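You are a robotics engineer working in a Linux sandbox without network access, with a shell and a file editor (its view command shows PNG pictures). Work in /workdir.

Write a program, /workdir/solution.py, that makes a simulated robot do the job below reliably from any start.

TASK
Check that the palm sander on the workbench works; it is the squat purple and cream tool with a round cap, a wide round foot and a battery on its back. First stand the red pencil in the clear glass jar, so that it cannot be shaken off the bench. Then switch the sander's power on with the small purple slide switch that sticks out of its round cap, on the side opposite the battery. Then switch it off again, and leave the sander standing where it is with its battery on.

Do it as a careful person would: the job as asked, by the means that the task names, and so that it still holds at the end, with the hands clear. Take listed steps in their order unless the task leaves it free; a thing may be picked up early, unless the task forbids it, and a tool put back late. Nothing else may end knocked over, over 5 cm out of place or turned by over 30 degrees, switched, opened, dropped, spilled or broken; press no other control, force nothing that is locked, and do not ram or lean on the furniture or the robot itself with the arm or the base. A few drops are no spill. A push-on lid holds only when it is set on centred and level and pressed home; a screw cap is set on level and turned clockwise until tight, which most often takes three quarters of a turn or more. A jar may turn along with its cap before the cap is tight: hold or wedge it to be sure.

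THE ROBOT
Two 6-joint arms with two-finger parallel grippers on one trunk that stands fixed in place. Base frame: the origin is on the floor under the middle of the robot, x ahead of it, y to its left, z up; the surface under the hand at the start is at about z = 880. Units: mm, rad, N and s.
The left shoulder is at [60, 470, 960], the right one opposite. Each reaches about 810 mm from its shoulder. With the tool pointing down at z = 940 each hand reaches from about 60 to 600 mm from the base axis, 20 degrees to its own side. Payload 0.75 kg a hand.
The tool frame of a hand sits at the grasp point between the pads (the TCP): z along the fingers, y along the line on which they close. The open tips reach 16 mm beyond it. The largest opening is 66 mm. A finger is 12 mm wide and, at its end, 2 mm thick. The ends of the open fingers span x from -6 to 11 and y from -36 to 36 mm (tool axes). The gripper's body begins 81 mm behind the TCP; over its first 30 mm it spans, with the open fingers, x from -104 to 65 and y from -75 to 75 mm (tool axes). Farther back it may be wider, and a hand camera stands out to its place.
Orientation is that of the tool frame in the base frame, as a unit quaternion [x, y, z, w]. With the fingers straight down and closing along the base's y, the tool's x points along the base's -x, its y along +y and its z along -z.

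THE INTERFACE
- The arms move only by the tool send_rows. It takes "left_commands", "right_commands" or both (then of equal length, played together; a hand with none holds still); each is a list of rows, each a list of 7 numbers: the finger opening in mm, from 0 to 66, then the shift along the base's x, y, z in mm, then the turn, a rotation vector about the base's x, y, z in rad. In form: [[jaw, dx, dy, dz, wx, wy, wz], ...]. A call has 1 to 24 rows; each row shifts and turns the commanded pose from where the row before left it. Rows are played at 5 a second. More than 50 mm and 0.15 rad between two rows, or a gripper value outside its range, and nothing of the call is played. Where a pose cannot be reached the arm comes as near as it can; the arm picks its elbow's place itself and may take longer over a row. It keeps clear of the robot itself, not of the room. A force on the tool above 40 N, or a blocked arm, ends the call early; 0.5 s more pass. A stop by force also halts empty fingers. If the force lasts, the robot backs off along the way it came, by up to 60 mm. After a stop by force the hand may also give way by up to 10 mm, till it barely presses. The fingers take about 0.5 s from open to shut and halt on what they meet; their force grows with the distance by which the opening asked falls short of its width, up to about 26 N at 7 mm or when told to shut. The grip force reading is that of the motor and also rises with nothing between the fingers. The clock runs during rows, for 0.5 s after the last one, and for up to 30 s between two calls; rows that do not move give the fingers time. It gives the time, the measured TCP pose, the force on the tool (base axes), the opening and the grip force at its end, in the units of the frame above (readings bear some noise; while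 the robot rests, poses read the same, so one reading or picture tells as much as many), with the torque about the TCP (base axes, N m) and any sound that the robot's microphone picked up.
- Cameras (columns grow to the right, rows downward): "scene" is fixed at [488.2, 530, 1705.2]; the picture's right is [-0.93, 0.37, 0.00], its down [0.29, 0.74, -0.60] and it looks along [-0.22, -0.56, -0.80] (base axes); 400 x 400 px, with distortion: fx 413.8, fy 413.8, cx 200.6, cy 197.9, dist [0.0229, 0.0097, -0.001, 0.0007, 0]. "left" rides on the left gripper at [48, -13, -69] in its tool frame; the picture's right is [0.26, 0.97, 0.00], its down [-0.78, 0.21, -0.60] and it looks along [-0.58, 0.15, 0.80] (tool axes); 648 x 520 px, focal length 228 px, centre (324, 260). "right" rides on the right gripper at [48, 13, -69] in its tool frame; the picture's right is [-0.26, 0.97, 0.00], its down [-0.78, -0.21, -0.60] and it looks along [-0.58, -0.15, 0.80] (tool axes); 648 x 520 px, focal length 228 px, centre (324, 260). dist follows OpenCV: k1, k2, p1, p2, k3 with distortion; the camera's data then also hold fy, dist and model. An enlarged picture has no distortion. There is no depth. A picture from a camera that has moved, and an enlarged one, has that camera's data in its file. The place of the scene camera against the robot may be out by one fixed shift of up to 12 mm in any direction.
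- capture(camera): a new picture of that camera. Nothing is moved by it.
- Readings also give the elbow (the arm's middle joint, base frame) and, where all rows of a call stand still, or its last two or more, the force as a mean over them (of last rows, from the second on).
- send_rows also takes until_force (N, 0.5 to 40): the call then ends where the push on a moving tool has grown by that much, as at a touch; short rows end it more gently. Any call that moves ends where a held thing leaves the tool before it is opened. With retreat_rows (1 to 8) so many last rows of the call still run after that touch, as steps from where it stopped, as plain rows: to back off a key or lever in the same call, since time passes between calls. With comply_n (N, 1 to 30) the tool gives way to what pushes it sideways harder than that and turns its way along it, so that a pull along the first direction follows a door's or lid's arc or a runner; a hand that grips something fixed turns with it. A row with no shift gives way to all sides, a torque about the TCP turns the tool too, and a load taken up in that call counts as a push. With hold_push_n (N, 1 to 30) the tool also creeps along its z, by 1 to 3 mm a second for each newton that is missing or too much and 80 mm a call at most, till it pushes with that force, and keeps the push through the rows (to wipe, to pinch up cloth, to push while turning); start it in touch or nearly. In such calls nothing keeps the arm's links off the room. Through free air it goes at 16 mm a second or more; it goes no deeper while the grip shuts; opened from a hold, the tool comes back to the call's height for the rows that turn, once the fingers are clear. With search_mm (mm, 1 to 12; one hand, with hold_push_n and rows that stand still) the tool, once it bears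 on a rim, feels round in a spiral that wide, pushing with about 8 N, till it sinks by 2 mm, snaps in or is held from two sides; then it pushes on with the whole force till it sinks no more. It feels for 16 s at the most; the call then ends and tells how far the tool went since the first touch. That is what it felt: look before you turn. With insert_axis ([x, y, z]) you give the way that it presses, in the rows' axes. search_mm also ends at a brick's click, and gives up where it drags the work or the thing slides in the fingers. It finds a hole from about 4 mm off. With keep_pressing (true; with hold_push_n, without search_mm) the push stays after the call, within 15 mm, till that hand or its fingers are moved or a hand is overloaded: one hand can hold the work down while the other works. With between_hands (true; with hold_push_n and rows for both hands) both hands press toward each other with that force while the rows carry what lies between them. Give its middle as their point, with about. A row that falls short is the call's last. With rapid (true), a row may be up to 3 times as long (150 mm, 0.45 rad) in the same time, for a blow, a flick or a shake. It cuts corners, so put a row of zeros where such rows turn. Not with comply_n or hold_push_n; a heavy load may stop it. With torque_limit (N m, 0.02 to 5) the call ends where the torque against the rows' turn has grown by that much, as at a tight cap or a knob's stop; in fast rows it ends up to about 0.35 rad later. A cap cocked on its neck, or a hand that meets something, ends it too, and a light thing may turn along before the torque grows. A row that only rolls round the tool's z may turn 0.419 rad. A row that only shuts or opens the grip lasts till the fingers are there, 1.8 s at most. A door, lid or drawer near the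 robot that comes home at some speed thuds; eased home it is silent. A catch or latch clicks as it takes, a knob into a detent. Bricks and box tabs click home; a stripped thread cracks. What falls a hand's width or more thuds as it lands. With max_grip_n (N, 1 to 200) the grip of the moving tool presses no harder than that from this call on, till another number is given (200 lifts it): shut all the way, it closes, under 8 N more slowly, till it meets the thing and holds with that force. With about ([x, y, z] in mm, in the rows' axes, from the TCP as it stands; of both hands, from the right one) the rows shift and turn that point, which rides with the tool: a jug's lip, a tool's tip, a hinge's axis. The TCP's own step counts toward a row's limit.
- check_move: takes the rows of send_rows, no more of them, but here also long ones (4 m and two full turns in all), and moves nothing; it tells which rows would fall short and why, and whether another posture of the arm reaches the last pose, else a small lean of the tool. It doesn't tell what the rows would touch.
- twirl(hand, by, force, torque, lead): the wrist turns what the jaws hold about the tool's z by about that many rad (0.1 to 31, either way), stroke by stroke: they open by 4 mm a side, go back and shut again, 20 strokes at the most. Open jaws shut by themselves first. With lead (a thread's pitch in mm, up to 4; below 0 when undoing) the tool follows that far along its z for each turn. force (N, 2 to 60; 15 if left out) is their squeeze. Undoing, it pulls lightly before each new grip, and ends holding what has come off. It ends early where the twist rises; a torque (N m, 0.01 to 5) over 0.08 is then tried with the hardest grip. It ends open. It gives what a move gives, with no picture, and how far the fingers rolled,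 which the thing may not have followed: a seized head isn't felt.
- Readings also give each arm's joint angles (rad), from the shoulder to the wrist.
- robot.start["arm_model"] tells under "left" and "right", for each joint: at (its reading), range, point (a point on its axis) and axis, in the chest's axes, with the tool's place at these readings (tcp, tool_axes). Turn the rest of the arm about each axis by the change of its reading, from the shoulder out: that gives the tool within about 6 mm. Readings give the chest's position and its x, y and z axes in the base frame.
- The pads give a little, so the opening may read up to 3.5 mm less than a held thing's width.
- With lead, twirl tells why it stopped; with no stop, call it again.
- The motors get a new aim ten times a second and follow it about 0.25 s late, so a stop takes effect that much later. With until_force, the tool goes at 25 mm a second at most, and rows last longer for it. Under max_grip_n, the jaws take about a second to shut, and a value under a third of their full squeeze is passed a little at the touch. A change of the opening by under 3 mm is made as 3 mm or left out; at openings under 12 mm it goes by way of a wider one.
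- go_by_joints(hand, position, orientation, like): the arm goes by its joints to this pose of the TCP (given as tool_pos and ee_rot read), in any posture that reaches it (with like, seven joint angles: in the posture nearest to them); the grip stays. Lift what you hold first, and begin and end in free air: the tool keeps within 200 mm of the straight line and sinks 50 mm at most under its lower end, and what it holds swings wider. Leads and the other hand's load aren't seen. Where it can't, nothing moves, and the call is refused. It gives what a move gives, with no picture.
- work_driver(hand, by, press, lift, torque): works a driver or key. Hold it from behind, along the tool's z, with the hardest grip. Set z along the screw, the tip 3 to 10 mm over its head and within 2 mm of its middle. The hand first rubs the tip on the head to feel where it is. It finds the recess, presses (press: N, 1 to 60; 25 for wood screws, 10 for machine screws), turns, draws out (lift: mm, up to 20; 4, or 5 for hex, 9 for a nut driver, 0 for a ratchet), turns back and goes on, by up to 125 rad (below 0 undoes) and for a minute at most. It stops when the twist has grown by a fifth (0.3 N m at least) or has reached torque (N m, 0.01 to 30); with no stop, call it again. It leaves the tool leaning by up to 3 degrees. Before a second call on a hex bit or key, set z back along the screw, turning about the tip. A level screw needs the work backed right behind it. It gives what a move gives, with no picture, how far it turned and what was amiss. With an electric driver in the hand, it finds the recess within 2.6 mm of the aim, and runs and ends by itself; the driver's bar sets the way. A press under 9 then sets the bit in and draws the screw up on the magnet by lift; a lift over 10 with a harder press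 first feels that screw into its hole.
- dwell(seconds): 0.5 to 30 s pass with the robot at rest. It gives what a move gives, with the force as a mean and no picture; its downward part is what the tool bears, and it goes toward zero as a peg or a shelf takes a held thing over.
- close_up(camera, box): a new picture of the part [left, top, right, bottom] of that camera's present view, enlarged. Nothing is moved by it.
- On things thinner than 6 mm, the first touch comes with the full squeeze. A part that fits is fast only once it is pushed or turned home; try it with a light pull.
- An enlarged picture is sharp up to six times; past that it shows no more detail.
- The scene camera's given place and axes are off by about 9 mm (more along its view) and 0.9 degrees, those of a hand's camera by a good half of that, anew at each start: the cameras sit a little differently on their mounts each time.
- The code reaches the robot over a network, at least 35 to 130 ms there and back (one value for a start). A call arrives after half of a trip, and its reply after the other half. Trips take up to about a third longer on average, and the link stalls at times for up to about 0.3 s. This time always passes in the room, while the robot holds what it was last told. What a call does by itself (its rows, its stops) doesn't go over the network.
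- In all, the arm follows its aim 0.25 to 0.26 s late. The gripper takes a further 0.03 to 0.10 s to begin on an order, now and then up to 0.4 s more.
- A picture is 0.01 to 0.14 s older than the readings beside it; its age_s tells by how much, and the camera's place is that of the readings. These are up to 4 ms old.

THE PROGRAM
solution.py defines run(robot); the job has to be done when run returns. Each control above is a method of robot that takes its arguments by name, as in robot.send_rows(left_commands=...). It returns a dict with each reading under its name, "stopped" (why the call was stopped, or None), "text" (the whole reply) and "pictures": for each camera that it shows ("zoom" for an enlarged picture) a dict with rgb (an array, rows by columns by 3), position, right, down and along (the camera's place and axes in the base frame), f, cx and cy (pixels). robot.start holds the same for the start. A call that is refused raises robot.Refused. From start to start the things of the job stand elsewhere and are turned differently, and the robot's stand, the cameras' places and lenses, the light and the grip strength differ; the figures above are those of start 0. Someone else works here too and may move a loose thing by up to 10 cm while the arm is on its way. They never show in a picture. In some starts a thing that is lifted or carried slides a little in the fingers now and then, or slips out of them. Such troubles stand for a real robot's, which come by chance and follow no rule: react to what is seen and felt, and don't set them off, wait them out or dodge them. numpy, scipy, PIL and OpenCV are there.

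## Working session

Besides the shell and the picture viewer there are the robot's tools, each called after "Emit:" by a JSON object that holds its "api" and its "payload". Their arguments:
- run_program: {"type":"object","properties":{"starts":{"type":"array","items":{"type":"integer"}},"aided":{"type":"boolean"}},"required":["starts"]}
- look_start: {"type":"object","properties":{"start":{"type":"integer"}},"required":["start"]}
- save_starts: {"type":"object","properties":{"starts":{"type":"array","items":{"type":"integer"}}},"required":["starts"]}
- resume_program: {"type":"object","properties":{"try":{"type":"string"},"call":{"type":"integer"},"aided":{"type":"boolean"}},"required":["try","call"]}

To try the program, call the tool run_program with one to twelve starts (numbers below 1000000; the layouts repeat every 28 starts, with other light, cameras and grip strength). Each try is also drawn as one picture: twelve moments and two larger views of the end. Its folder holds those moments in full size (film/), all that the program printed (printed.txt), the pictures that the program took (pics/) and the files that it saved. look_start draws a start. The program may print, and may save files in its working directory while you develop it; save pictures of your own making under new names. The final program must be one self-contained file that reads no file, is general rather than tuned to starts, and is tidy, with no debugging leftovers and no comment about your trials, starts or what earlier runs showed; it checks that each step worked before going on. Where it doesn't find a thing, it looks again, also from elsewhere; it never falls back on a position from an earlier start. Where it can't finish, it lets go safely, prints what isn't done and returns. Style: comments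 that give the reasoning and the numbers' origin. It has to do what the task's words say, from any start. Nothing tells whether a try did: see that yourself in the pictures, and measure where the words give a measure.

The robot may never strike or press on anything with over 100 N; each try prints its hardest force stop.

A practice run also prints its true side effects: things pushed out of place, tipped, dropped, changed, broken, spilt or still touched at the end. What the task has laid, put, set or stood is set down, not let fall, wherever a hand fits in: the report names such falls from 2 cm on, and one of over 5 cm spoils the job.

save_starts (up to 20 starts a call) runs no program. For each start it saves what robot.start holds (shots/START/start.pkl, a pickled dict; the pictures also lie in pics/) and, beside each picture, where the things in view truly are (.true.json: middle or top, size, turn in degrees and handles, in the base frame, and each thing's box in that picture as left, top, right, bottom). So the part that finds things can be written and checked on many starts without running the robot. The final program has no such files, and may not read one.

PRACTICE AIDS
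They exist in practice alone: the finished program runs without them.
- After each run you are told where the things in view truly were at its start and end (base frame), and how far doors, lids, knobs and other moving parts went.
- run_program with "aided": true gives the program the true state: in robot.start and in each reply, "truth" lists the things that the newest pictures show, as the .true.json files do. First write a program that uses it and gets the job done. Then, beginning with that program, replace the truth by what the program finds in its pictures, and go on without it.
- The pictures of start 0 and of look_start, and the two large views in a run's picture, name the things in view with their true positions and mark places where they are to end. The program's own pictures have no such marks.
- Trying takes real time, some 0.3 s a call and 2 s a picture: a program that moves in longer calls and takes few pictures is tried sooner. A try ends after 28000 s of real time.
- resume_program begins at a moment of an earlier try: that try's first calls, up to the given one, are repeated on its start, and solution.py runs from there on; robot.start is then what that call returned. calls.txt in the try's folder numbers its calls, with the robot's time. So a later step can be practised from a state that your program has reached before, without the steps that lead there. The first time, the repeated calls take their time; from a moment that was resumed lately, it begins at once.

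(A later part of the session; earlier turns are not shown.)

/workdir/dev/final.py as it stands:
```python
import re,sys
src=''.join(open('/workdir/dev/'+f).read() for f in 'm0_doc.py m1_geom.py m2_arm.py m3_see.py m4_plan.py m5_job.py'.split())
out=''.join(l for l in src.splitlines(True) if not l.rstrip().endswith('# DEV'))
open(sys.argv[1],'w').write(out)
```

```bash
cd /workdir/runs; for r in 030_*; do echo $r; grep -A14 "^guard" $r/notes.txt | grep -E "^guard|^   jar|^   moved" | sed -E "s/\{.*'rings'/rings/; s/ +/ /g" | paste -sd' ' | sed 's/guard/\n  guard/g' | grep guard | cut -c1-150 | head -7; done 2>&1 | head -50
```

```text
030_start172
  guard 263 35.60  jar True elev 42.56 dist 321.27 rings: [0.87, 0.82, 0.59, 0.52], 'jar': [(1.0, 3, 3)]}  moved [ 1.9 -8.9 0. ] [-1.6 -2.1 0. ] 
  guard 267 35.60  jar True elev 42.68 dist 322.16 rings: [0.87, 0.82, 0.6, 0.51], 'jar': [(1.0, 3, 3)]}  moved [ 2.3 -9. 0. ] [-1.6 -2.2 0. ] 
  guard 269 35.60  jar True elev 42.73 dist 322.63 rings: [0.86, 0.81, 0.59, 0.5], 'jar': [(1.0, 3, 3)]}  moved [ 2. -8.8 0. ] [-1.5 -2.1 0. ] 
  guard 19 32.00  jar True elev 42.37 dist 439.23 rings: [0.89, 0.79, 0.64, 0.46], 'jar': [(1.0, 1, 3)]}  moved [ 3.6 -4.6 0. ] [-1.5 -2.4 0. ] 
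  guard 5 32.00  jar True elev 42.43 dist 439.42 rings: [0.62, 0.57, 0.46, 0.45], 'jar': [(0.71, 3, 3)]}  moved [ 4.5 -4.4 0. ] [-1.7 -2.5 0. ] 
  guard 62 35.60  jar True elev 42.31 dist 322.64 rings: [0.86, 0.7, 0.65, 0.47], 'jar': [(0.98, 2, 3)]}  moved [ 7.4 -7. 0. ] [-1.6 -2.4 0. ] 
  guard 63 35.60  jar True elev 42.28 dist 322.87 rings: [0.87, 0.7, 0.66, 0.47], 'jar': [(0.98, 2, 3)]}  moved [ 7.3 -6.9 0. ] [-1.6 -2.4 0. ] 
030_start173
  guard 80 35.60  jar True elev 42.28 dist 321.24 rings: [0.83, 0.75, 0.53, 0.51], 'jar': [(0.99, 6, 2)]}  moved [-10.2 -3.3 0. ] [ 1.4 -1.1 0. ] 
  guard 80 35.60  jar True elev 42.55 dist 323.73 rings: [0.82, 0.75, 0.53, 0.52], 'jar': [(0.99, 6, 2)]}  moved [-10.3 -3.3 0. ] [ 1.5 -1.1 0. ] 
  guard 80 35.60  jar True elev 42.69 dist 325.48 rings: [0.83, 0.75, 0.53, 0.52], 'jar': [(0.93, 6, 2)]}  moved [-10.9 -2.9 0. ] [ 1.6 -1. 0. ]
030_start174
  guard 424 35.60  jar True elev 42.23 dist 320.01 rings: [0.76, 0.74, 0.55, 0.52], 'jar': [(0.94, 8, 4)]}  moved [-13.2 -21. 0. ] [-1.6 -4.1 0. ] 
  guard 424 35.60  jar True elev 42.23 dist 320.47 rings: [0.75, 0.74, 0.54, 0.52], 'jar': [(0.92, 8, 4)]}  moved [-13.1 -20.8 0. ] [-1.7 -4.2 0. ] 
  guard 424 35.60  jar True elev 42.26 dist 321.04 rings: [0.75, 0.73, 0.57, 0.55], 'jar': [(0.89, 8, 5)]}  moved [-13.1 -20.8 0. ] [-1.7 -4.2 0. ]
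030_start175
  guard 119 30.02  jar True elev 33.67 dist 377.02 rings: [0.56, 0.56, 0.39, 0.39], 'jar': [(0.79, 5, 5)]}  moved [ 1.5 11.8 0. ] [5.2 1.3 0. ] 
  guard 117 30.02  jar True elev 33.81 dist 378.07 rings: [0.55, 0.55, 0.4, 0.39], 'jar': [(0.79, 12, 5)]}  moved [ 1.7 11.7 0. ] [5.1 1.3 0. ] 
  guard 153 30.02  jar True elev 33.57 dist 378.33 rings: [0.49, 0.43, 0.42, 0.39], 'jar': [(0.8, 4, 5)]}  moved [9.2 9.3 0. ] [5. 1.3 0. ]
030_start176
  guard 283 35.60  jar True elev 42.75 dist 319.68 rings: [0.85, 0.71, 0.65, 0.49], 'jar': [(0.97, 2, 3)]}  moved [ 5.5 -8.9 0. ] [-1.6 -2.5 0. ] 
  guard 247 35.60  jar True elev 42.46 dist 320.27 rings: [0.64, 0.63, 0.47, 0.47], 'jar': [(0.77, 4, 3)]}  moved [ 5.2 -8.2 0. ] [-1.2 -2.5 0. ] 
  guard 305 35.60  jar True elev 42.54 dist 320.38 rings: [0.82, 0.78, 0.57, 0.52], 'jar': [(0.93, 3, 3)]}  moved [ 5.3 -8.3 0. ] [-1.3 -2.5 0. ]
030_start177
  guard 270 35.60  jar True elev 42.28 dist 318.21 rings: [0.89, 0.77, 0.64, 0.45], 'jar': [(0.98, 1, 3)]}  moved [ 5. -3.8 0. ] [-2.9 -1.5 0. ] 
  guard 270 35.60  jar True elev 42.11 dist 320.96 rings: [0.79, 0.78, 0.54, 0.51], 'jar': [(0.97, 9, 4)]}  moved [ 4.6 -4.5 0. ] [-3.1 -1.7 0. ] 
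  guard 286 35.60  jar True elev 42.60 dist 321.78 rings: [0.85, 0.72, 0.63, 0.47], 'jar': [(0.99, 5, 4)]}  moved [ 3.6 -4.2 0. ] [-3.2 -1.8 0. ]
030_start187
  guard 76 22.20  jar True elev 25.02 dist 380.16 rings: [0.53], 'jar': [(0.66, 0, 1)]}  moved [-2.8 -7.8 0. ] [-0.9 0.9 0. ] 
  guard 30 20.40  jar True elev 25.03 dist 440.61 rings: [0.45, 0.43, 0.43, 0.41], 'jar': [(0.29, 236, 7), (0.66, 6, 1)]}  moved [-9.7 -5.4 0. ] [-0.5
  guard 44 20.40  jar True elev 24.94 dist 440.16 rings: [0.47, 0.44, 0.43, 0.41], 'jar': [(0.36, 78, 9), (0.44, 87, 14), (0.53, 19, 1)]}  moved [-9.2
  guard 37 20.40  jar False elev 24.98 dist 438.73 rings: [0.38], 'jar': [(0.48, 3, 1)]} 
  guard 35 20.40  jar True elev 25.27 dist 440.12 rings: [0.58], 'jar': [(0.67, 2, 2)]}  moved [ 2.5 -9.1 0. ] [-1.1 1.1 0. ] 
  guard 51 22.20  jar True elev 25.22 dist 380.90 rings: [0.57, 0.47], 'jar': [(0.67, 2, 1)]}  moved [ 2. -8.3 0. ] [-1. 1. 0.] 
  guard 57 22.20  jar True elev 25.26 dist 380.86 rings: [0.57, 0.48], 'jar': [(0.67, 2, 1)]}  moved [ 2.1 -8.2 0. ] [-1. 1. 0.] 
030_start235
  guard 35 21.72  jar True elev 25.01 dist 379.59 rings: [0.62, 0.38], 'jar': [(0.69, 1, 2)]}  moved [-8.9 -8.7 0. ] [ 0.1 -1.5 0. ] 
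  guard 9 16.21  jar True elev 22.65 dist 376.74 rings: [0.52, 0.49, 0.48, 0.42], 'jar': [(0.64, 10, 1)]}  moved [-4.9 -8.6 0. ] [-0.8 -1.1 0. ] 
  guard 30 23.09  jar True elev 30.34 dist 435.08 rings: [0.7, 0.51, 0.42], 'jar': [(0.73, 1, 1)]}  moved [ 0.4 -12. 0. ] [-1.3 -0.2 0. ] 
  guard 22 21.29  jar True elev 29.82 dist 506.70 rings: [0.59, 0.45, 0.44, 0.4], 'jar': [(0.76, 3, 1)]}  moved [ -5.8 -15.3 0. ] [-0.9 -1.2 0. ] 
  guard 7 16.05  jar True elev 22.01 dist 446.15 rings: [0.47, 0.4], 'jar': [(0.37, 8, 4), (0.56, 31, 5)]}  moved [-12.4 -13.7 0. ] [-3.7 3.1 0. ] 
  guard 15 23.09  jar True elev 30.30 dist 432.13 rings: [0.71, 0.53, 0.44], 'jar': [(0.77, 2, 1)]}  moved [ 2.3 -13.6 0. ] [-1.3 -0.3 0. ] 
  guard 141 26.42  jar True elev 33.64 dist 497.19 rings: [0.74, 0.64, 0.44, 0.39], 'jar': [(0.91, 10, 1)]}  moved [ -0.6 -13.9 0. ] [-0.9 -1. 0. ] 
```

```bash
cd /workdir/dev; python3 final.py final_4.py; python3 unused.py final_4.py; awk 'length>100' final_4.py; grep -n "DEBUG\|note(\|LOG" final_4.py; cp final_4.py ../solution.py; diff final_3.py final_4.py | grep -c '^[<>]'; sed -n '/def free_lookouts/,/The tips must be right/p' final_4.py
```

```text
undefined []
59
    def free_lookouts(self):
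        """The lookouts that the holder leaves free as it stands."""
        balls = self.holder.chain.balls(self.holder.q)
        lookouts = find_lookouts(self.watcher.chain, self.bench)
        return [place for place in lookouts if place.clear_of(balls)]

    def jar_again(self, place):
        """The view from a lookout, lined up on the jar's rim; None if that does not show."""
        bench, mouth = self.bench, self.bench.jar + JAR_HEIGHT * UP
        self.travel(self.watcher, place.pose, 66)
        view = self.watcher.look(mouth + 25 * UP, 440)
        # The jar may have been moved by 100 mm, and the camera is read up to 0.1 rad wrong.
        guesses = dark_rings(view, bench.jar, 150, 0.38, np.arange(-0.12, 0.13, 0.03))
        jar = find_jar(view, guesses, 0.12)
        if jar is None:
            return None
        mend = levelling(view, jar)
        moved = mend(jar.p) - bench.jar
        if np.linalg.norm(moved) > 50:  # more than the two arms' errors together
            bench.jar = bench.jar + moved
            raise Trouble("the jar does not stay in its place")
        view.pose = (mend @ view.pose).shifted(-moved)
        return view

    def check_jar(self):
        """A jar that is moved under the holder does not show in its camera, so the watcher
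        looks; but only in the first three tries, lest a poor view should hold the job up."""
        lookouts = self.free_lookouts() if len(self.picks) <= 3 else []
        if lookouts and self.jar_again(max(lookouts, key=lambda place: place.worth)) is None:
            raise Trouble("the jar is not seen in its place")

    def pick_up(self):
        """Pinch the pencil and lift it off the bench."""
        arm = self.holder
        plan = plan_pick(arm.chain, self.bench, self.picks)
        if plan is None:
            raise Trouble("there is no room to take the pencil")
        hold, ends, pull = plan
        self.picks.append(hold.lying(*ends))
        self.travel(arm, hold.lying(*ends).shifted(150 * UP), JAW_WIDE)
        # Look again at each height; the nearer the hand, the less can be its own error.
        for height, slack in ((70, 50), (22, 30), (22, 25), (22, 25)):
            self.check_jar()
            ends = self.pencil_again(ends, slack)
            pose = hold.lying(*ends)
            if arm.pose.gap(pose.shifted(22 * UP))[0] < 6:
                break
            if not arm.settle(pose.shifted(height * UP), within=2, stride=20):
                raise Trouble("the hand has met something above the pencil")
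        # The tips must be right on the bench to get below the pencil's middle.
```

Emit:
{"api": "run_program", "payload": {"starts": [178,180,181,182,183,185,186,188,190,191,192,193]}}

```text
start 178: the program ran to its end; ended at 202 s after 158 calls; force stops 0; side effects: none; picture: runs/031_start178/film.png
truly, at the start (base frame, mm): pencil middle [345.0, 311.0, 884.0], turned 43.0 degrees; glass brush jar middle [349.0, 117.0, 934.0], turned 129.0 degrees; sander switch middle [446.0, -75.0, 1002.0], slid to 0.0 (shut 0.0, open 9.0); four amp hour battery middle [450.0, 45.0, 972.0], turned -90.0 degrees; palm sander middle [452.0, -30.0, 951.0], turned -90.0 degrees; medium sanding disc middle [450.0, -30.0, 881.0], turned -90.0 degrees; purple driver bit middle [605.0, -134.0, 909.0], turned to -0.0 degrees (shut 0.0, open 360.0); pine cleat middle [592.0, 210.0, 894.0], turned -90.0 degrees; first cleat screw middle [592.0, 288.0, 909.0], slid to 8.0 (shut 0.0, open 8.0)
truly, at the end (base frame, mm): pencil middle [364.0, 129.0, 968.0], turned 33.0 degrees; glass brush jar middle [349.0, 117.0, 934.0], turned 129.0 degrees; sander switch middle [446.0, -75.0, 1002.0], slid to 0.0 (shut 0.0, open 9.0); sanding block middle [610.0, -457.0, 895.0], turned -6.0 degrees; first cleat screw middle [592.0, 288.0, 909.0], slid to 8.0 (shut 0.0, open 8.0)
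truly, parts that move: sander switch slides from 0 (shut) to 9 (open) mm: 0 at the start, 0 to 9 on the way, 0 at the end; purple driver bit turns from 0 (shut) to 360 (open) degrees: -0 at the start, -0 to -0 on the way, -0 at the end; first cleat screw slides from 0 (shut) to 8 (open) mm: 8 at the start, 8 to 8 on the way, 8 at the end; third cleat screw slides from 0 (shut) to 8 (open) mm: 8 at the start, 8 to 8 on the way, 8 at the end; fourth cleat screw slides from 0 (shut) to 8 (open) mm: 8 at the start, 8 to 8 on the way, 8 at the end; left workbench drawer slides from 0 (shut) to 380 (open) mm: 0 at the start, 0 to 0 on the way, 0 at the end; middle workbench drawer slides from 0 (shut) to 380 (open) mm: 0 at the start, 0 to 0 on the way, 0 at the end; purple driver trigger slides from 0 (shut) to 8 (open) mm: -0 at the start, -0 to -0 on the way, -0 at the end

start 180: the program ran to its end; ended at 195 s after 142 calls; force stops 0; side effects: none; picture: runs/031_start180/film.png
truly, at the start (base frame, mm): pencil middle [321.0, 253.0, 884.0], turned -54.0 degrees; glass brush jar middle [395.0, 90.0, 934.0], turned -18.0 degrees; sander switch middle [396.0, -125.0, 1002.0], slid to 0.0 (shut 0.0, open 9.0); four amp hour battery middle [400.0, -5.0, 972.0], turned -90.0 degrees; palm sander middle [402.0, -80.0, 951.0], turned -90.0 degrees; medium sanding disc middle [400.0, -80.0, 881.0], turned -90.0 degrees; pine cleat middle [542.0, 160.0, 894.0], turned -90.0 degrees; purple driver bit middle [555.0, -184.0, 909.0], turned to -0.0 degrees (shut 0.0, open 360.0); purple driver trigger middle [611.0, -136.0, 911.0], slid to -0.0 (shut 0.0, open 8.0)
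truly, at the end (base frame, mm): pencil middle [412.0, 101.0, 968.0], turned -154.0 degrees; glass brush jar middle [395.0, 90.0, 934.0], turned -18.0 degrees; sander switch middle [397.0, -125.0, 1002.0], slid to 0.0 (shut 0.0, open 9.0); sanding block middle [560.0, -507.0, 895.0], turned -6.0 degrees; first cleat screw middle [542.0, 238.0, 909.0], slid to 8.0 (shut 0.0, open 8.0); pencilled plywood panel middle [580.0, -350.0, 889.0], turned -92.0 degrees; coarse sanding disc middle [580.0, 365.0, 881.0], turned -95.0 degrees; palm sander middle [403.0, -80.0, 951.0], turned -89.0 degrees; second cleat screw middle [542.0, 186.0, 909.0], slid to 8.0 (shut 0.0, open 8.0)
truly, parts that move: sander switch slides from 0 (shut) to 9 (open) mm: 0 at the start, 0 to 9 on the way, 0 at the end; purple driver bit turns from 0 (shut) to 360 (open) degrees: -0 at the start, -0 to -0 on the way, -0 at the end; purple driver trigger slides from 0 (shut) to 8 (open) mm: -0 at the start, -0 to -0 on the way, -0 at the end; second cleat screw slides from 0 (shut) to 8 (open) mm: 8 at the start, 8 to 8 on the way, 8 at the end; third cleat screw slides from 0 (shut) to 8 (open) mm: 8 at the start, 8 to 8 on the way, 8 at the end; fourth cleat screw slides from 0 (shut) to 8 (open) mm: 8 at the start, 8 to 8 on the way, 8 at the end; left workbench drawer slides from 0 (shut) to 380 (open) mm: 0 at the start, 0 to 0 on the way, 0 at the end; first cleat screw slides from 0 (shut) to 8 (open) mm: 8 at the start, 8 to 8 on the way, 8 at the end

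start 181: the program ran to its end; ended at 195 s after 154 calls; force stops 0; side effects: none; picture: runs/031_start181/film.png
truly, at the start (base frame, mm): pencil middle [314.0, 102.0, 884.0], turned -104.0 degrees; glass brush jar middle [431.0, 154.0, 934.0], turned 76.0 degrees; sander switch middle [445.0, -175.0, 1002.0], slid to 0.0 (shut 0.0, open 9.0); palm sander middle [452.0, -130.0, 951.0], turned -90.0 degrees; four amp hour battery middle [450.0, -55.0, 972.0], turned -90.0 degrees; medium sanding disc middle [450.0, -130.0, 881.0], turned -90.0 degrees; purple driver bit middle [604.0, -234.0, 909.0], turned to -0.0 degrees (shut 0.0, open 360.0); thick pine board middle [640.0, 540.0, 897.0], turned -87.0 degrees
truly, at the end (base frame, mm): pencil middle [429.0, 153.0, 970.0], turned 90.0 degrees; glass brush jar middle [431.0, 154.0, 934.0], turned 76.0 degrees; sander switch middle [446.0, -175.0, 1002.0], slid to 0.0 (shut 0.0, open 9.0); palm sander middle [452.0, -130.0, 951.0], turned -90.0 degrees
truly, parts that move: sander switch slides from 0 (shut) to 9 (open) mm: 0 at the start, 0 to 9 on the way, 0 at the end; purple driver bit turns from 0 (shut) to 360 (open) degrees: -0 at the start, -0 to -0 on the way, -0 at the end; third cleat screw slides from 0 (shut) to 8 (open) mm: 8 at the start, 8 to 8 on the way, 8 at the end; fourth cleat screw slides from 0 (shut) to 8 (open) mm: 8 at the start, 8 to 8 on the way, 8 at the end; left workbench drawer slides from 0 (shut) to 380 (open) mm: 0 at the start, 0 to 0 on the way, 0 at the end; middle workbench drawer slides from 0 (shut) to 380 (open) mm: 0 at the start, 0 to 0 on the way, 0 at the end; purple driver trigger slides from 0 (shut) to 8 (open) mm: -0 at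 the start, -0 to -0 on the way, -0 at the end; second cleat screw slides from 0 (shut) to 8 (open) mm: 8 at the start, 8 to 8 on the way, 8 at the end

start 182: the program ran to its end; ended at 316 s after 234 calls; force stops 0; side effects: none; picture: runs/031_start182/film.png
truly, at the start (base frame, mm): pencil middle [278.0, 190.0, 884.0], turned 90.0 degrees; glass brush jar middle [382.0, 155.0, 934.0], turned 78.0 degrees; sander switch middle [396.0, -125.0, 1002.0], slid to 0.0 (shut 0.0, open 9.0); four amp hour battery middle [400.0, -5.0, 972.0], turned -90.0 degrees; palm sander middle [402.0, -80.0, 951.0], turned -90.0 degrees; medium sanding disc middle [400.0, -80.0, 881.0], turned -90.0 degrees; purple driver bit middle [555.0, -184.0, 909.0], turned to -0.0 degrees (shut 0.0, open 360.0); coarse sanding disc middle [580.0, 365.0, 881.0], turned -95.0 degrees; thick pine board middle [590.0, 590.0, 897.0], turned -87.0 degrees; purple driver trigger middle [611.0, -136.0, 911.0], slid to -0.0 (shut 0.0, open 8.0)
truly, at the end (base frame, mm): pencil middle [396.0, 141.0, 968.0], turned -47.0 degrees; glass brush jar middle [382.0, 155.0, 934.0], turned 78.0 degrees; sander switch middle [394.0, -126.0, 1002.0], slid to 0.0 (shut 0.0, open 9.0); sanding block middle [560.0, -507.0, 895.0], turned -6.0 degrees; first cleat screw middle [542.0, 238.0, 909.0], slid to 8.0 (shut 0.0, open 8.0); pencilled plywood panel middle [580.0, -350.0, 889.0], turned -92.0 degrees; coarse sanding disc middle [580.0, 365.0, 881.0], turned -95.0 degrees; palm sander middle [401.0, -81.0, 951.0], turned -91.0 degrees; second cleat screw middle [542.0, 186.0, 909.0], slid to 8.0 (shut 0.0, open 8.0)
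truly, parts that move: sander switch slides from 0 (shut) to 9 (open) mm: 0 at the start, 0 to 9 on the way, 0 at the end; purple driver bit turns from 0 (shut) to 360 (open) degrees: -0 at the start, -0 to -0 on the way, -0 at the end; purple driver trigger slides from 0 (shut) to 8 (open) mm: -0 at the start, -0 to -0 on the way, -0 at the end; second cleat screw slides from 0 (shut) to 8 (open) mm: 8 at the start, 8 to 8 on the way, 8 at the end; third cleat screw slides from 0 (shut) to 8 (open) mm: 8 at the start, 8 to 8 on the way, 8 at the end; fourth cleat screw slides from 0 (shut) to 8 (open) mm: 8 at the start, 8 to 8 on the way, 8 at the end; left workbench drawer slides from 0 (shut) to 380 (open) mm: 0 at the start, 0 to 0 on the way, 0 at the end; first cleat screw slides from 0 (shut) to 8 (open) mm: 8 at the start, 8 to 8 on the way, 8 at the end
Setback: the left hand did not arrive: stopped in row 6 (left hand): the held thing left the tool; the commanded pose is now the measured one.

start 183: the program ran to its end; ended at 176 s after 136 calls; force stops 0; side effects: none; picture: runs/031_start183/film.png
truly, at the start (base frame, mm): pencil middle [311.0, 182.0, 884.0], turned 95.0 degrees; glass brush jar middle [400.0, 141.0, 934.0], turned -98.0 degrees; sander switch middle [396.0, -125.0, 1002.0], slid to 0.0 (shut 0.0, open 9.0); four amp hour battery middle [400.0, -5.0, 972.0], turned -90.0 degrees; palm sander middle [402.0, -80.0, 951.0], turned -90.0 degrees; medium sanding disc middle [400.0, -80.0, 881.0], turned -90.0 degrees; purple driver bit middle [555.0, -184.0, 909.0], turned to -0.0 degrees (shut 0.0, open 360.0); coarse sanding disc middle [580.0, 365.0, 881.0], turned -95.0 degrees; thick pine board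 middle [590.0, 590.0, 897.0], turned -87.0 degrees; purple driver trigger middle [611.0, -136.0, 911.0], slid to -0.0 (shut 0.0, open 8.0)
truly, at the end (base frame, mm): pencil middle [396.0, 161.0, 968.0], turned 103.0 degrees; glass brush jar middle [400.0, 141.0, 934.0], turned -99.0 degrees; sander switch middle [397.0, -125.0, 1002.0], slid to 0.0 (shut 0.0, open 9.0); sanding block middle [560.0, -507.0, 895.0], turned -6.0 degrees; first cleat screw middle [542.0, 238.0, 909.0], slid to 8.0 (shut 0.0, open 8.0); pencilled plywood panel middle [580.0, -350.0, 889.0], turned -92.0 degrees; coarse sanding disc middle [580.0, 365.0, 881.0], turned -95.0 degrees; palm sander middle [403.0, -80.0, 951.0], turned -89.0 degrees; second cleat screw middle [542.0, 186.0, 909.0], slid to 8.0 (shut 0.0, open 8.0)
truly, parts that move: sander switch slides from 0 (shut) to 9 (open) mm: 0 at the start, 0 to 9 on the way, 0 at the end; purple driver bit turns from 0 (shut) to 360 (open) degrees: -0 at the start, -0 to -0 on the way, -0 at the end; purple driver trigger slides from 0 (shut) to 8 (open) mm: -0 at the start, -0 to -0 on the way, -0 at the end; second cleat screw slides from 0 (shut) to 8 (open) mm: 8 at the start, 8 to 8 on the way, 8 at the end; third cleat screw slides from 0 (shut) to 8 (open) mm: 8 at the start, 8 to 8 on the way, 8 at the end; first cleat screw slides from 0 (shut) to 8 (open) mm: 8 at the start, 8 to 8 on the way, 8 at the end; fourth cleat screw slides from 0 (shut) to 8 (open) mm: 8 at the start, 8 to 8 on the way, 8 at the end; left workbench drawer slides from 0 (shut) to 380 (open) mm: 0 at the start, 0 to 0 on the way, 0 at the end

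start 185: the program ran to its end; ended at 180 s after 140 calls; force stops 0; side effects: none; picture: runs/031_start185/film.png
truly, at the start (base frame, mm): pencil middle [370.0, 232.0, 884.0], turned -123.0 degrees; glass brush jar middle [383.0, 101.0, 934.0], turned -83.0 degrees; sander switch middle [395.0, -125.0, 1002.0], slid to 0.0 (shut 0.0, open 9.0); four amp hour battery middle [400.0, -5.0, 972.0], turned -90.0 degrees; palm sander middle [402.0, -80.0, 951.0], turned -90.0 degrees; medium sanding disc middle [400.0, -80.0, 881.0], turned -90.0 degrees; purple driver bit middle [555.0, -184.0, 909.0], turned to -0.0 degrees (shut 0.0, open 360.0); coarse sanding disc middle [580.0, 365.0, 881.0], turned -95.0 degrees; thick pine board middle [590.0, 590.0, 897.0], turned -87.0 degrees; purple driver trigger middle [611.0, -136.0, 911.0], slid to -0.0 (shut 0.0, open 8.0)
truly, at the end (base frame, mm): pencil middle [387.0, 92.0, 960.0], turned 121.0 degrees; glass brush jar middle [383.0, 101.0, 934.0], turned -83.0 degrees; sander switch middle [397.0, -125.0, 1002.0], slid to 0.0 (shut 0.0, open 9.0); sanding block middle [560.0, -507.0, 895.0], turned -6.0 degrees; pencilled plywood panel middle [580.0, -350.0, 889.0], turned -92.0 degrees; coarse sanding disc middle [580.0, 365.0, 881.0], turned -95.0 degrees; palm sander middle [403.0, -80.0, 951.0], turned -89.0 degrees; second cleat screw middle [542.0, 186.0, 909.0], slid to 8.0 (shut 0.0, open 8.0)
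truly, parts that move: sander switch slides from 0 (shut) to 9 (open) mm: 0 at the start, 0 to 9 on the way, 0 at the end; purple driver bit turns from 0 (shut) to 360 (open) degrees: -0 at the start, -0 to -0 on the way, -0 at the end; purple driver trigger slides from 0 (shut) to 8 (open) mm: -0 at the start, -0 to -0 on the way, -0 at the end; third cleat screw slides from 0 (shut) to 8 (open) mm: 8 at the start, 8 to 8 on the way, 8 at the end; second cleat screw slides from 0 (shut) to 8 (open) mm: 8 at the start, 8 to 8 on the way, 8 at the end; fourth cleat screw slides from 0 (shut) to 8 (open) mm: 8 at the start, 8 to 8 on the way, 8 at the end; left workbench drawer slides from 0 (shut) to 380 (open) mm: 0 at the start, 0 to 0 on the way, 0 at the end; router switch slides from 0 (shut) to 9 (open) mm: -0 at the start, -0 to -0 on the way, -0 at the end

start 186: the program ran to its end; ended at 192 s after 147 calls; force stops 0; side effects: none; picture: runs/031_start186/film.png
truly, at the start (base frame, mm): pencil middle [315.0, 196.0, 884.0], turned -114.0 degrees; glass brush jar middle [421.0, 163.0, 934.0], turned 146.0 degrees; sander switch middle [446.0, -175.0, 1002.0], slid to 0.0 (shut 0.0, open 9.0); four amp hour battery middle [450.0, -55.0, 972.0], turned -90.0 degrees; palm sander middle [452.0, -130.0, 951.0], turned -90.0 degrees; medium sanding disc middle [450.0, -130.0, 881.0], turned -90.0 degrees; purple driver bit middle [605.0, -234.0, 909.0], turned to -0.0 degrees (shut 0.0, open 360.0); thick pine board middle [640.0, 540.0, 897.0], turned -87.0 degrees; purple driver trigger middle [661.0, -186.0, 911.0], slid to -0.0 (shut 0.0, open 8.0)
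truly, at the end (base frame, mm): pencil middle [402.0, 161.0, 967.0], turned 12.0 degrees; glass brush jar middle [421.0, 163.0, 934.0], turned 146.0 degrees; sander switch middle [448.0, -175.0, 1002.0], slid to 0.1 (shut 0.0, open 9.0); palm sander middle [454.0, -130.0, 951.0], turned -89.0 degrees
truly, parts that move: sander switch slides from 0 (shut) to 9 (open) mm: 0 at the start, 0 to 9 on the way, 0.1 at the end; purple driver bit turns from 0 (shut) to 360 (open) degrees: -0 at the start, -0 to -0 on the way, -0 at the end; purple driver trigger slides from 0 (shut) to 8 (open) mm: -0 at the start, -0 to -0 on the way, -0 at the end; second cleat screw slides from 0 (shut) to 8 (open) mm: 8 at the start, 8 to 8 on the way, 8 at the end; first cleat screw slides from 0 (shut) to 8 (open) mm: 8 at the start, 8 to 8 on the way, 8 at the end; third cleat screw slides from 0 (shut) to 8 (open) mm: 8 at the start, 8 to 8 on the way, 8 at the end; fourth cleat screw slides from 0 (shut) to 8 (open) mm: 8 at the start, 8 to 8 on the way, 8 at the end; left workbench drawer slides from 0 (shut) to 380 (open) mm: 0 at the start, 0 to 0 on the way, 0 at the end

start 188: the program ran to its end; ended at 192 s after 149 calls; force stops 0; side effects: none; picture: runs/031_start188/film.png
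truly, at the start (base frame, mm): pencil middle [269.0, 217.0, 884.0], turned 62.0 degrees; glass brush jar middle [389.0, 267.0, 934.0], turned -89.0 degrees; sander switch middle [396.0, -75.0, 1002.0], slid to 0.0 (shut 0.0, open 9.0); four amp hour battery middle [400.0, 45.0, 972.0], turned -90.0 degrees; palm sander middle [402.0, -30.0, 951.0], turned -90.0 degrees; medium sanding disc middle [400.0, -30.0, 881.0], turned -90.0 degrees; pine cleat middle [542.0, 210.0, 894.0], turned -90.0 degrees; purple driver bit middle [555.0, -134.0, 909.0], turned to -0.0 degrees (shut 0.0, open 360.0); purple driver trigger middle [611.0, -86.0, 911.0], slid to -0.0 (shut 0.0, open 8.0); four amp hour battery middle [629.0, 38.0, 917.0], turned -90.0 degrees
truly, at the end (base frame, mm): pencil middle [393.0, 276.0, 960.0], turned -116.0 degrees; glass brush jar middle [389.0, 267.0, 934.0], turned -89.0 degrees; sander switch middle [397.0, -76.0, 1002.0], slid to 0.1 (shut 0.0, open 9.0); sanding block middle [560.0, -457.0, 895.0], turned -6.0 degrees; second cleat screw middle [542.0, 236.0, 909.0], slid to 8.0 (shut 0.0, open 8.0); coarse sanding disc middle [580.0, 415.0, 881.0], turned -95.0 degrees; pencilled plywood panel middle [580.0, -300.0, 889.0], turned -92.0 degrees; steel parts dish middle [575.0, -585.0, 901.0], turned -90.0 degrees; pine cleat middle [542.0, 210.0, 894.0], turned -90.0 degrees
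truly, parts that move: sander switch slides from 0 (shut) to 9 (open) mm: 0 at the start, 0 to 9 on the way, 0.1 at the end; purple driver bit turns from 0 (shut) to 360 (open) degrees: -0 at the start, -0 to -0 on the way, -0 at the end; purple driver trigger slides from 0 (shut) to 8 (open) mm: -0 at the start, -0 to -0 on the way, -0 at the end; third cleat screw slides from 0 (shut) to 8 (open) mm: 8 at the start, 8 to 8 on the way, 8 at the end; fourth cleat screw slides from 0 (shut) to 8 (open) mm: 8 at the start, 8 to 8 on the way, 8 at the end; second cleat screw slides from 0 (shut) to 8 (open) mm: 8 at the start, 8 to 8 on the way, 8 at the end; first cleat screw slides from 0 (shut) to 8 (open) mm: 8 at the start, 8 to 8 on the way, 8 at the end; left workbench drawer slides from 0 (shut) to 380 (open) mm: 0 at the start, 0 to 0 on the way, 0 at the end

start 190: the program ran to its end; ended at 187 s after 145 calls; force stops 0; side effects: none; picture: runs/031_start190/film.png
truly, at the start (base frame, mm): pencil middle [359.0, 186.0, 884.0], turned -126.0 degrees; glass brush jar middle [499.0, 91.0, 934.0], turned 96.0 degrees; sander switch middle [446.0, -125.0, 1002.0], slid to 0.0 (shut 0.0, open 9.0); four amp hour battery middle [450.0, -5.0, 972.0], turned -90.0 degrees; palm sander middle [452.0, -80.0, 951.0], turned -90.0 degrees; medium sanding disc middle [450.0, -80.0, 881.0], turned -90.0 degrees; purple driver bit middle [605.0, -184.0, 909.0], turned to -0.0 degrees (shut 0.0, open 360.0); pine cleat middle [592.0, 160.0, 894.0], turned -90.0 degrees; purple driver trigger middle [661.0, -136.0, 911.0], slid to -0.0 (shut 0.0, open 8.0)
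truly, at the end (base frame, mm): pencil middle [489.0, 89.0, 961.0], turned 29.0 degrees; glass brush jar middle [499.0, 91.0, 934.0], turned 96.0 degrees; sander switch middle [446.0, -126.0, 1002.0], slid to 0.0 (shut 0.0, open 9.0); sanding block middle [610.0, -507.0, 895.0], turned -6.0 degrees
truly, parts that move: sander switch slides from 0 (shut) to 9 (open) mm: 0 at the start, 0 to 9 on the way, 0 at the end; purple driver bit turns from 0 (shut) to 360 (open) degrees: -0 at the start, -0 to -0 on the way, -0 at the end; purple driver trigger slides from 0 (shut) to 8 (open) mm: -0 at the start, -0 to -0 on the way, -0 at the end; third cleat screw slides from 0 (shut) to 8 (open) mm: 8 at the start, 8 to 8 on the way, 8 at the end; fourth cleat screw slides from 0 (shut) to 8 (open) mm: 8 at the start, 8 to 8 on the way, 8 at the end; left workbench drawer slides from 0 (shut) to 380 (open) mm: 0 at the start, 0 to 0 on the way, 0 at the end; middle workbench drawer slides from 0 (shut) to 380 (open) mm: 0 at the start, 0 to 0 on the way, 0 at the end; first cleat screw slides from 0 (shut) to 8 (open) mm: 8 at the start, 8 to 8 on the way, 8 at the end

start 191: the program ran to its end; ended at 327 s after 236 calls; force stops 0; side effects: none; picture: runs/031_start191/film.png
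truly, at the start (base frame, mm): pencil middle [391.0, 72.0, 884.0], turned -121.0 degrees; glass brush jar middle [388.0, 242.0, 934.0], turned -107.0 degrees; sander switch middle [395.0, -125.0, 1002.0], slid to 0.0 (shut 0.0, open 9.0); four amp hour battery middle [400.0, -5.0, 972.0], turned -90.0 degrees; palm sander middle [402.0, -80.0, 951.0], turned -90.0 degrees; medium sanding disc middle [400.0, -80.0, 881.0], turned -90.0 degrees; fourth cleat screw middle [542.0, 82.0, 909.0], slid to 8.0 (shut 0.0, open 8.0); third cleat screw middle [542.0, 134.0, 909.0], slid to 8.0 (shut 0.0, open 8.0); second cleat screw middle [542.0, 186.0, 909.0], slid to 8.0 (shut 0.0, open 8.0); pine cleat middle [542.0, 160.0, 894.0], turned -90.0 degrees; purple driver bit middle [555.0, -184.0, 909.0], turned to -0.0 degrees (shut 0.0, open 360.0); purple driver trigger middle [611.0, -136.0, 911.0], slid to -0.0 (shut 0.0, open 8.0)
truly, at the end (base frame, mm): pencil middle [398.0, 259.0, 968.0], turned -118.0 degrees; glass brush jar middle [388.0, 242.0, 934.0], turned -107.0 degrees; sander switch middle [396.0, -125.0, 1002.0], slid to 0.0 (shut 0.0, open 9.0); sanding block middle [560.0, -507.0, 895.0], turned -6.0 degrees; pencilled plywood panel middle [580.0, -350.0, 889.0], turned -92.0 degrees; first cleat screw middle [542.0, 238.0, 909.0], slid to 8.0 (shut 0.0, open 8.0); coarse sanding disc middle [580.0, 365.0, 881.0], turned -95.0 degrees; palm sander middle [403.0, -80.0, 951.0], turned -90.0 degrees
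truly, parts that move: sander switch slides from 0 (shut) to 9 (open) mm: 0 at the start, 0 to 9 on the way, 0 at the end; fourth cleat screw slides from 0 (shut) to 8 (open) mm: 8 at the start, 8 to 8 on the way, 8 at the end; third cleat screw slides from 0 (shut) to 8 (open) mm: 8 at the start, 8 to 8 on the way, 8 at the end; second cleat screw slides from 0 (shut) to 8 (open) mm: 8 at the start, 8 to 8 on the way, 8 at the end; purple driver bit turns from 0 (shut) to 360 (open) degrees: -0 at the start, -0 to -0 on the way, -0 at the end; purple driver trigger slides from 0 (shut) to 8 (open) mm: -0 at the start, -0 to -0 on the way, -0 at the end; first cleat screw slides from 0 (shut) to 8 (open) mm: 8 at the start, 8 to 8 on the way, 8 at the end; left workbench drawer slides from 0 (shut) to 380 (open) mm: 0 at the start, 0 to 0 on the way, 0 at the end
Setback: the pencil is no longer where it lay.
Setback: the pencil cannot be brought to the jar as it is held.

start 192: the program ran to its end; ended at 190 s after 152 calls; force stops 0; side effects: none; picture: runs/031_start192/film.png
truly, at the start (base frame, mm): pencil middle [336.0, 247.0, 884.0], turned -124.0 degrees; glass brush jar middle [458.0, 86.0, 934.0], turned 59.0 degrees; sander switch middle [445.0, -125.0, 1002.0], slid to 0.0 (shut 0.0, open 9.0); four amp hour battery middle [450.0, -5.0, 972.0], turned -90.0 degrees; palm sander middle [452.0, -80.0, 951.0], turned -90.0 degrees; medium sanding disc middle [450.0, -80.0, 881.0], turned -90.0 degrees; pine cleat middle [592.0, 160.0, 894.0], turned -90.0 degrees; purple driver bit middle [605.0, -184.0, 909.0], turned to -0.0 degrees (shut 0.0, open 360.0)
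truly, at the end (base frame, mm): pencil middle [448.0, 70.0, 966.0], turned 58.0 degrees; glass brush jar middle [458.0, 86.0, 934.0], turned 59.0 degrees; sander switch middle [446.0, -125.0, 1002.0], slid to 0.0 (shut 0.0, open 9.0); sanding block middle [610.0, -507.0, 895.0], turned -6.0 degrees
truly, parts that move: sander switch slides from 0 (shut) to 9 (open) mm: 0 at the start, 0 to 9 on the way, 0 at the end; purple driver bit turns from 0 (shut) to 360 (open) degrees: -0 at the start, -0 to -0 on the way, -0 at the end; left workbench drawer slides from 0 (shut) to 380 (open) mm: 0 at the start, 0 to 0 on the way, 0 at the end; purple driver trigger slides from 0 (shut) to 8 (open) mm: -0 at the start, -0 to -0 on the way, -0 at the end; first cleat screw slides from 0 (shut) to 8 (open) mm: 8 at the start, 8 to 8 on the way, 8 at the end; second cleat screw slides from 0 (shut) to 8 (open) mm: 8 at the start, 8 to 8 on the way, 8 at the end; third cleat screw slides from 0 (shut) to 8 (open) mm: 8 at the start, 8 to 8 on the way, 8 at the end; fourth cleat screw slides from 0 (shut) to 8 (open) mm: 8 at the start, 8 to 8 on the way, 8 at the end

start 193: the program ran to its end; ended at 256 s after 192 calls; force stops 0; side effects: none; picture: runs/031_start193/film.png
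truly, at the start (base frame, mm): pencil middle [332.0, 132.0, 884.0], turned 76.0 degrees; glass brush jar middle [424.0, 173.0, 934.0], turned 117.0 degrees; sander switch middle [395.0, -125.0, 1002.0], slid to 0.0 (shut 0.0, open 9.0); four amp hour battery middle [400.0, -5.0, 972.0], turned -90.0 degrees; palm sander middle [402.0, -80.0, 951.0], turned -90.0 degrees; medium sanding disc middle [400.0, -80.0, 881.0], turned -90.0 degrees; purple driver bit middle [555.0, -184.0, 909.0], turned to -0.0 degrees (shut 0.0, open 360.0); coarse sanding disc middle [580.0, 365.0, 881.0], turned -95.0 degrees; thick pine board middle [590.0, 590.0, 897.0], turned -87.0 degrees; fourth cleat screw middle [542.0, 82.0, 909.0], slid to 8.0 (shut 0.0, open 8.0); purple driver trigger middle [611.0, -136.0, 911.0], slid to -0.0 (shut 0.0, open 8.0)
truly, at the end (base frame, mm): pencil middle [432.0, 167.0, 960.0], turned 140.0 degrees; glass brush jar middle [424.0, 173.0, 934.0], turned 117.0 degrees; sander switch middle [395.0, -125.0, 1002.0], slid to 0.0 (shut 0.0, open 9.0); sanding block middle [560.0, -507.0, 895.0], turned -6.0 degrees; pencilled plywood panel middle [580.0, -350.0, 889.0], turned -92.0 degrees; coarse sanding disc middle [580.0, 365.0, 881.0], turned -95.0 degrees; palm sander middle [402.0, -80.0, 951.0], turned -90.0 degrees; second cleat screw middle [542.0, 186.0, 909.0], slid to 8.0 (shut 0.0, open 8.0)
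truly, parts that move: sander switch slides from 0 (shut) to 9 (open) mm: 0 at the start, 0 to 9 on the way, 0 at the end; purple driver bit turns from 0 (shut) to 360 (open) degrees: -0 at the start, -0 to -0 on the way, -0 at the end; fourth cleat screw slides from 0 (shut) to 8 (open) mm: 8 at the start, 8 to 8 on the way, 8 at the end; purple driver trigger slides from 0 (shut) to 8 (open) mm: -0 at the start, -0 to -0 on the way, -0 at the end; second cleat screw slides from 0 (shut) to 8 (open) mm: 8 at the start, 8 to 8 on the way, 8 at the end; third cleat screw slides from 0 (shut) to 8 (open) mm: 8 at the start, 8 to 8 on the way, 8 at the end; left workbench drawer slides from 0 (shut) to 380 (open) mm: 0 at the start, 0 to 0 on the way, 0 at the end; middle workbench drawer slides from 0 (shut) to 380 (open) mm: 0 at the start, 0 to 0 on the way, 0 at the end
Setback: the pencil is no longer where it lay.
```

```bash
cd /workdir; cmp solution.py dev/final_4.py && echo same; wc solution.py; ls runs | tail -15; for s in 182 191 193; do echo "== $s"; cat runs/031_start$s/printed.txt; done; grep -n "open(\|pickle\|truth\|DEV\|imwrite" solution.py
```

```text
same
 1639 10505 82224 solution.py
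030_start177
030_start187
030_start235
031_start178
031_start180
031_start181
031_start182
031_start183
031_start185
031_start186
031_start188
031_start190
031_start191
031_start192
031_start193
== 182
Setback: the left hand did not arrive: stopped in row 6 (left hand): the held thing left the tool; the commanded pose is now the measured one.
== 191
Setback: the pencil is no longer where it lay.
Setback: the pencil cannot be brought to the jar as it is held.
== 193
Setback: the pencil is no longer where it lay.
```

View /workdir/runs/031_start182/film.png

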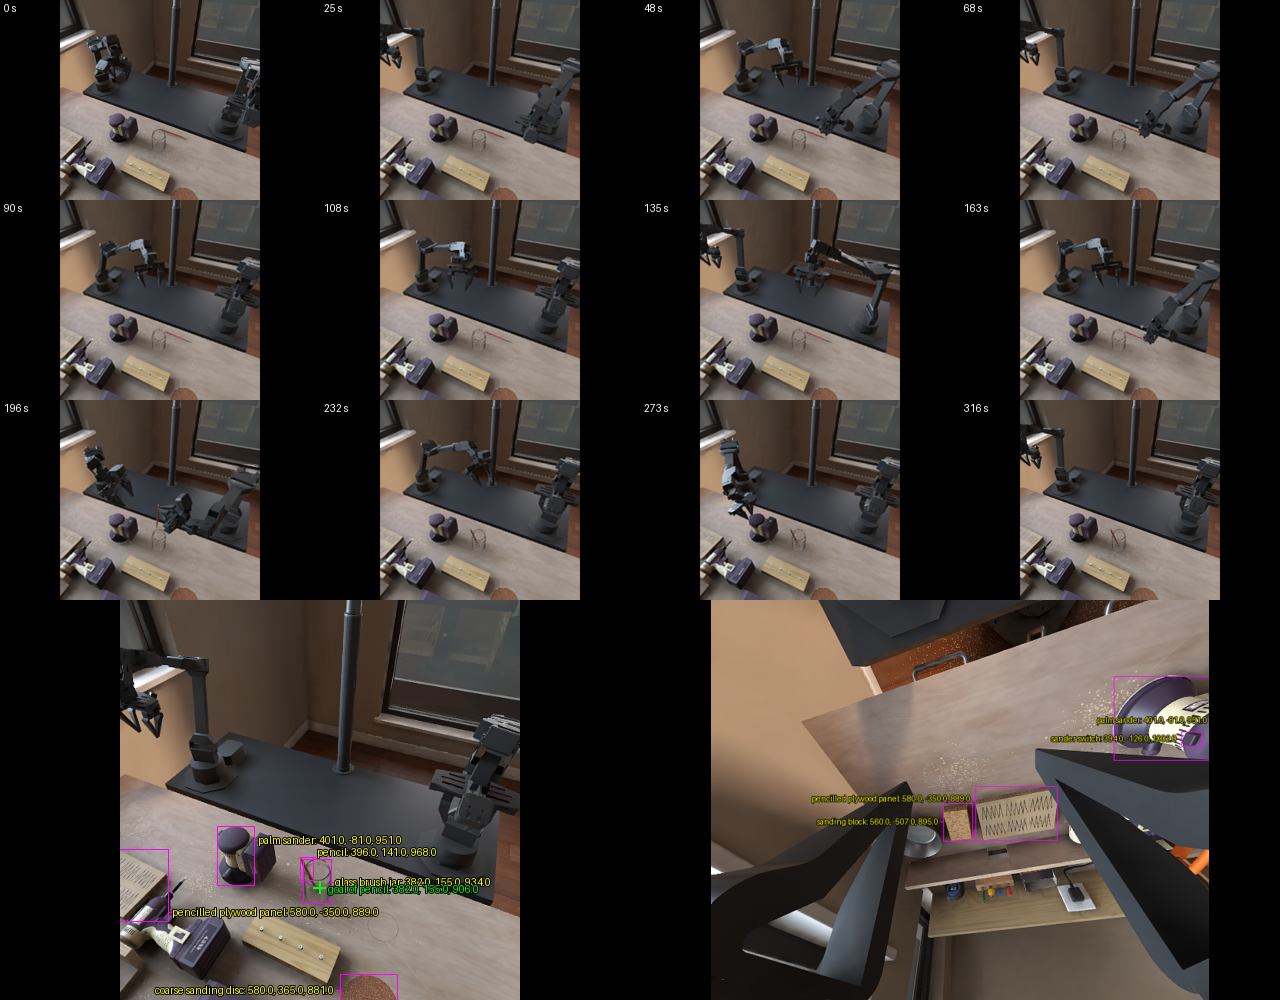

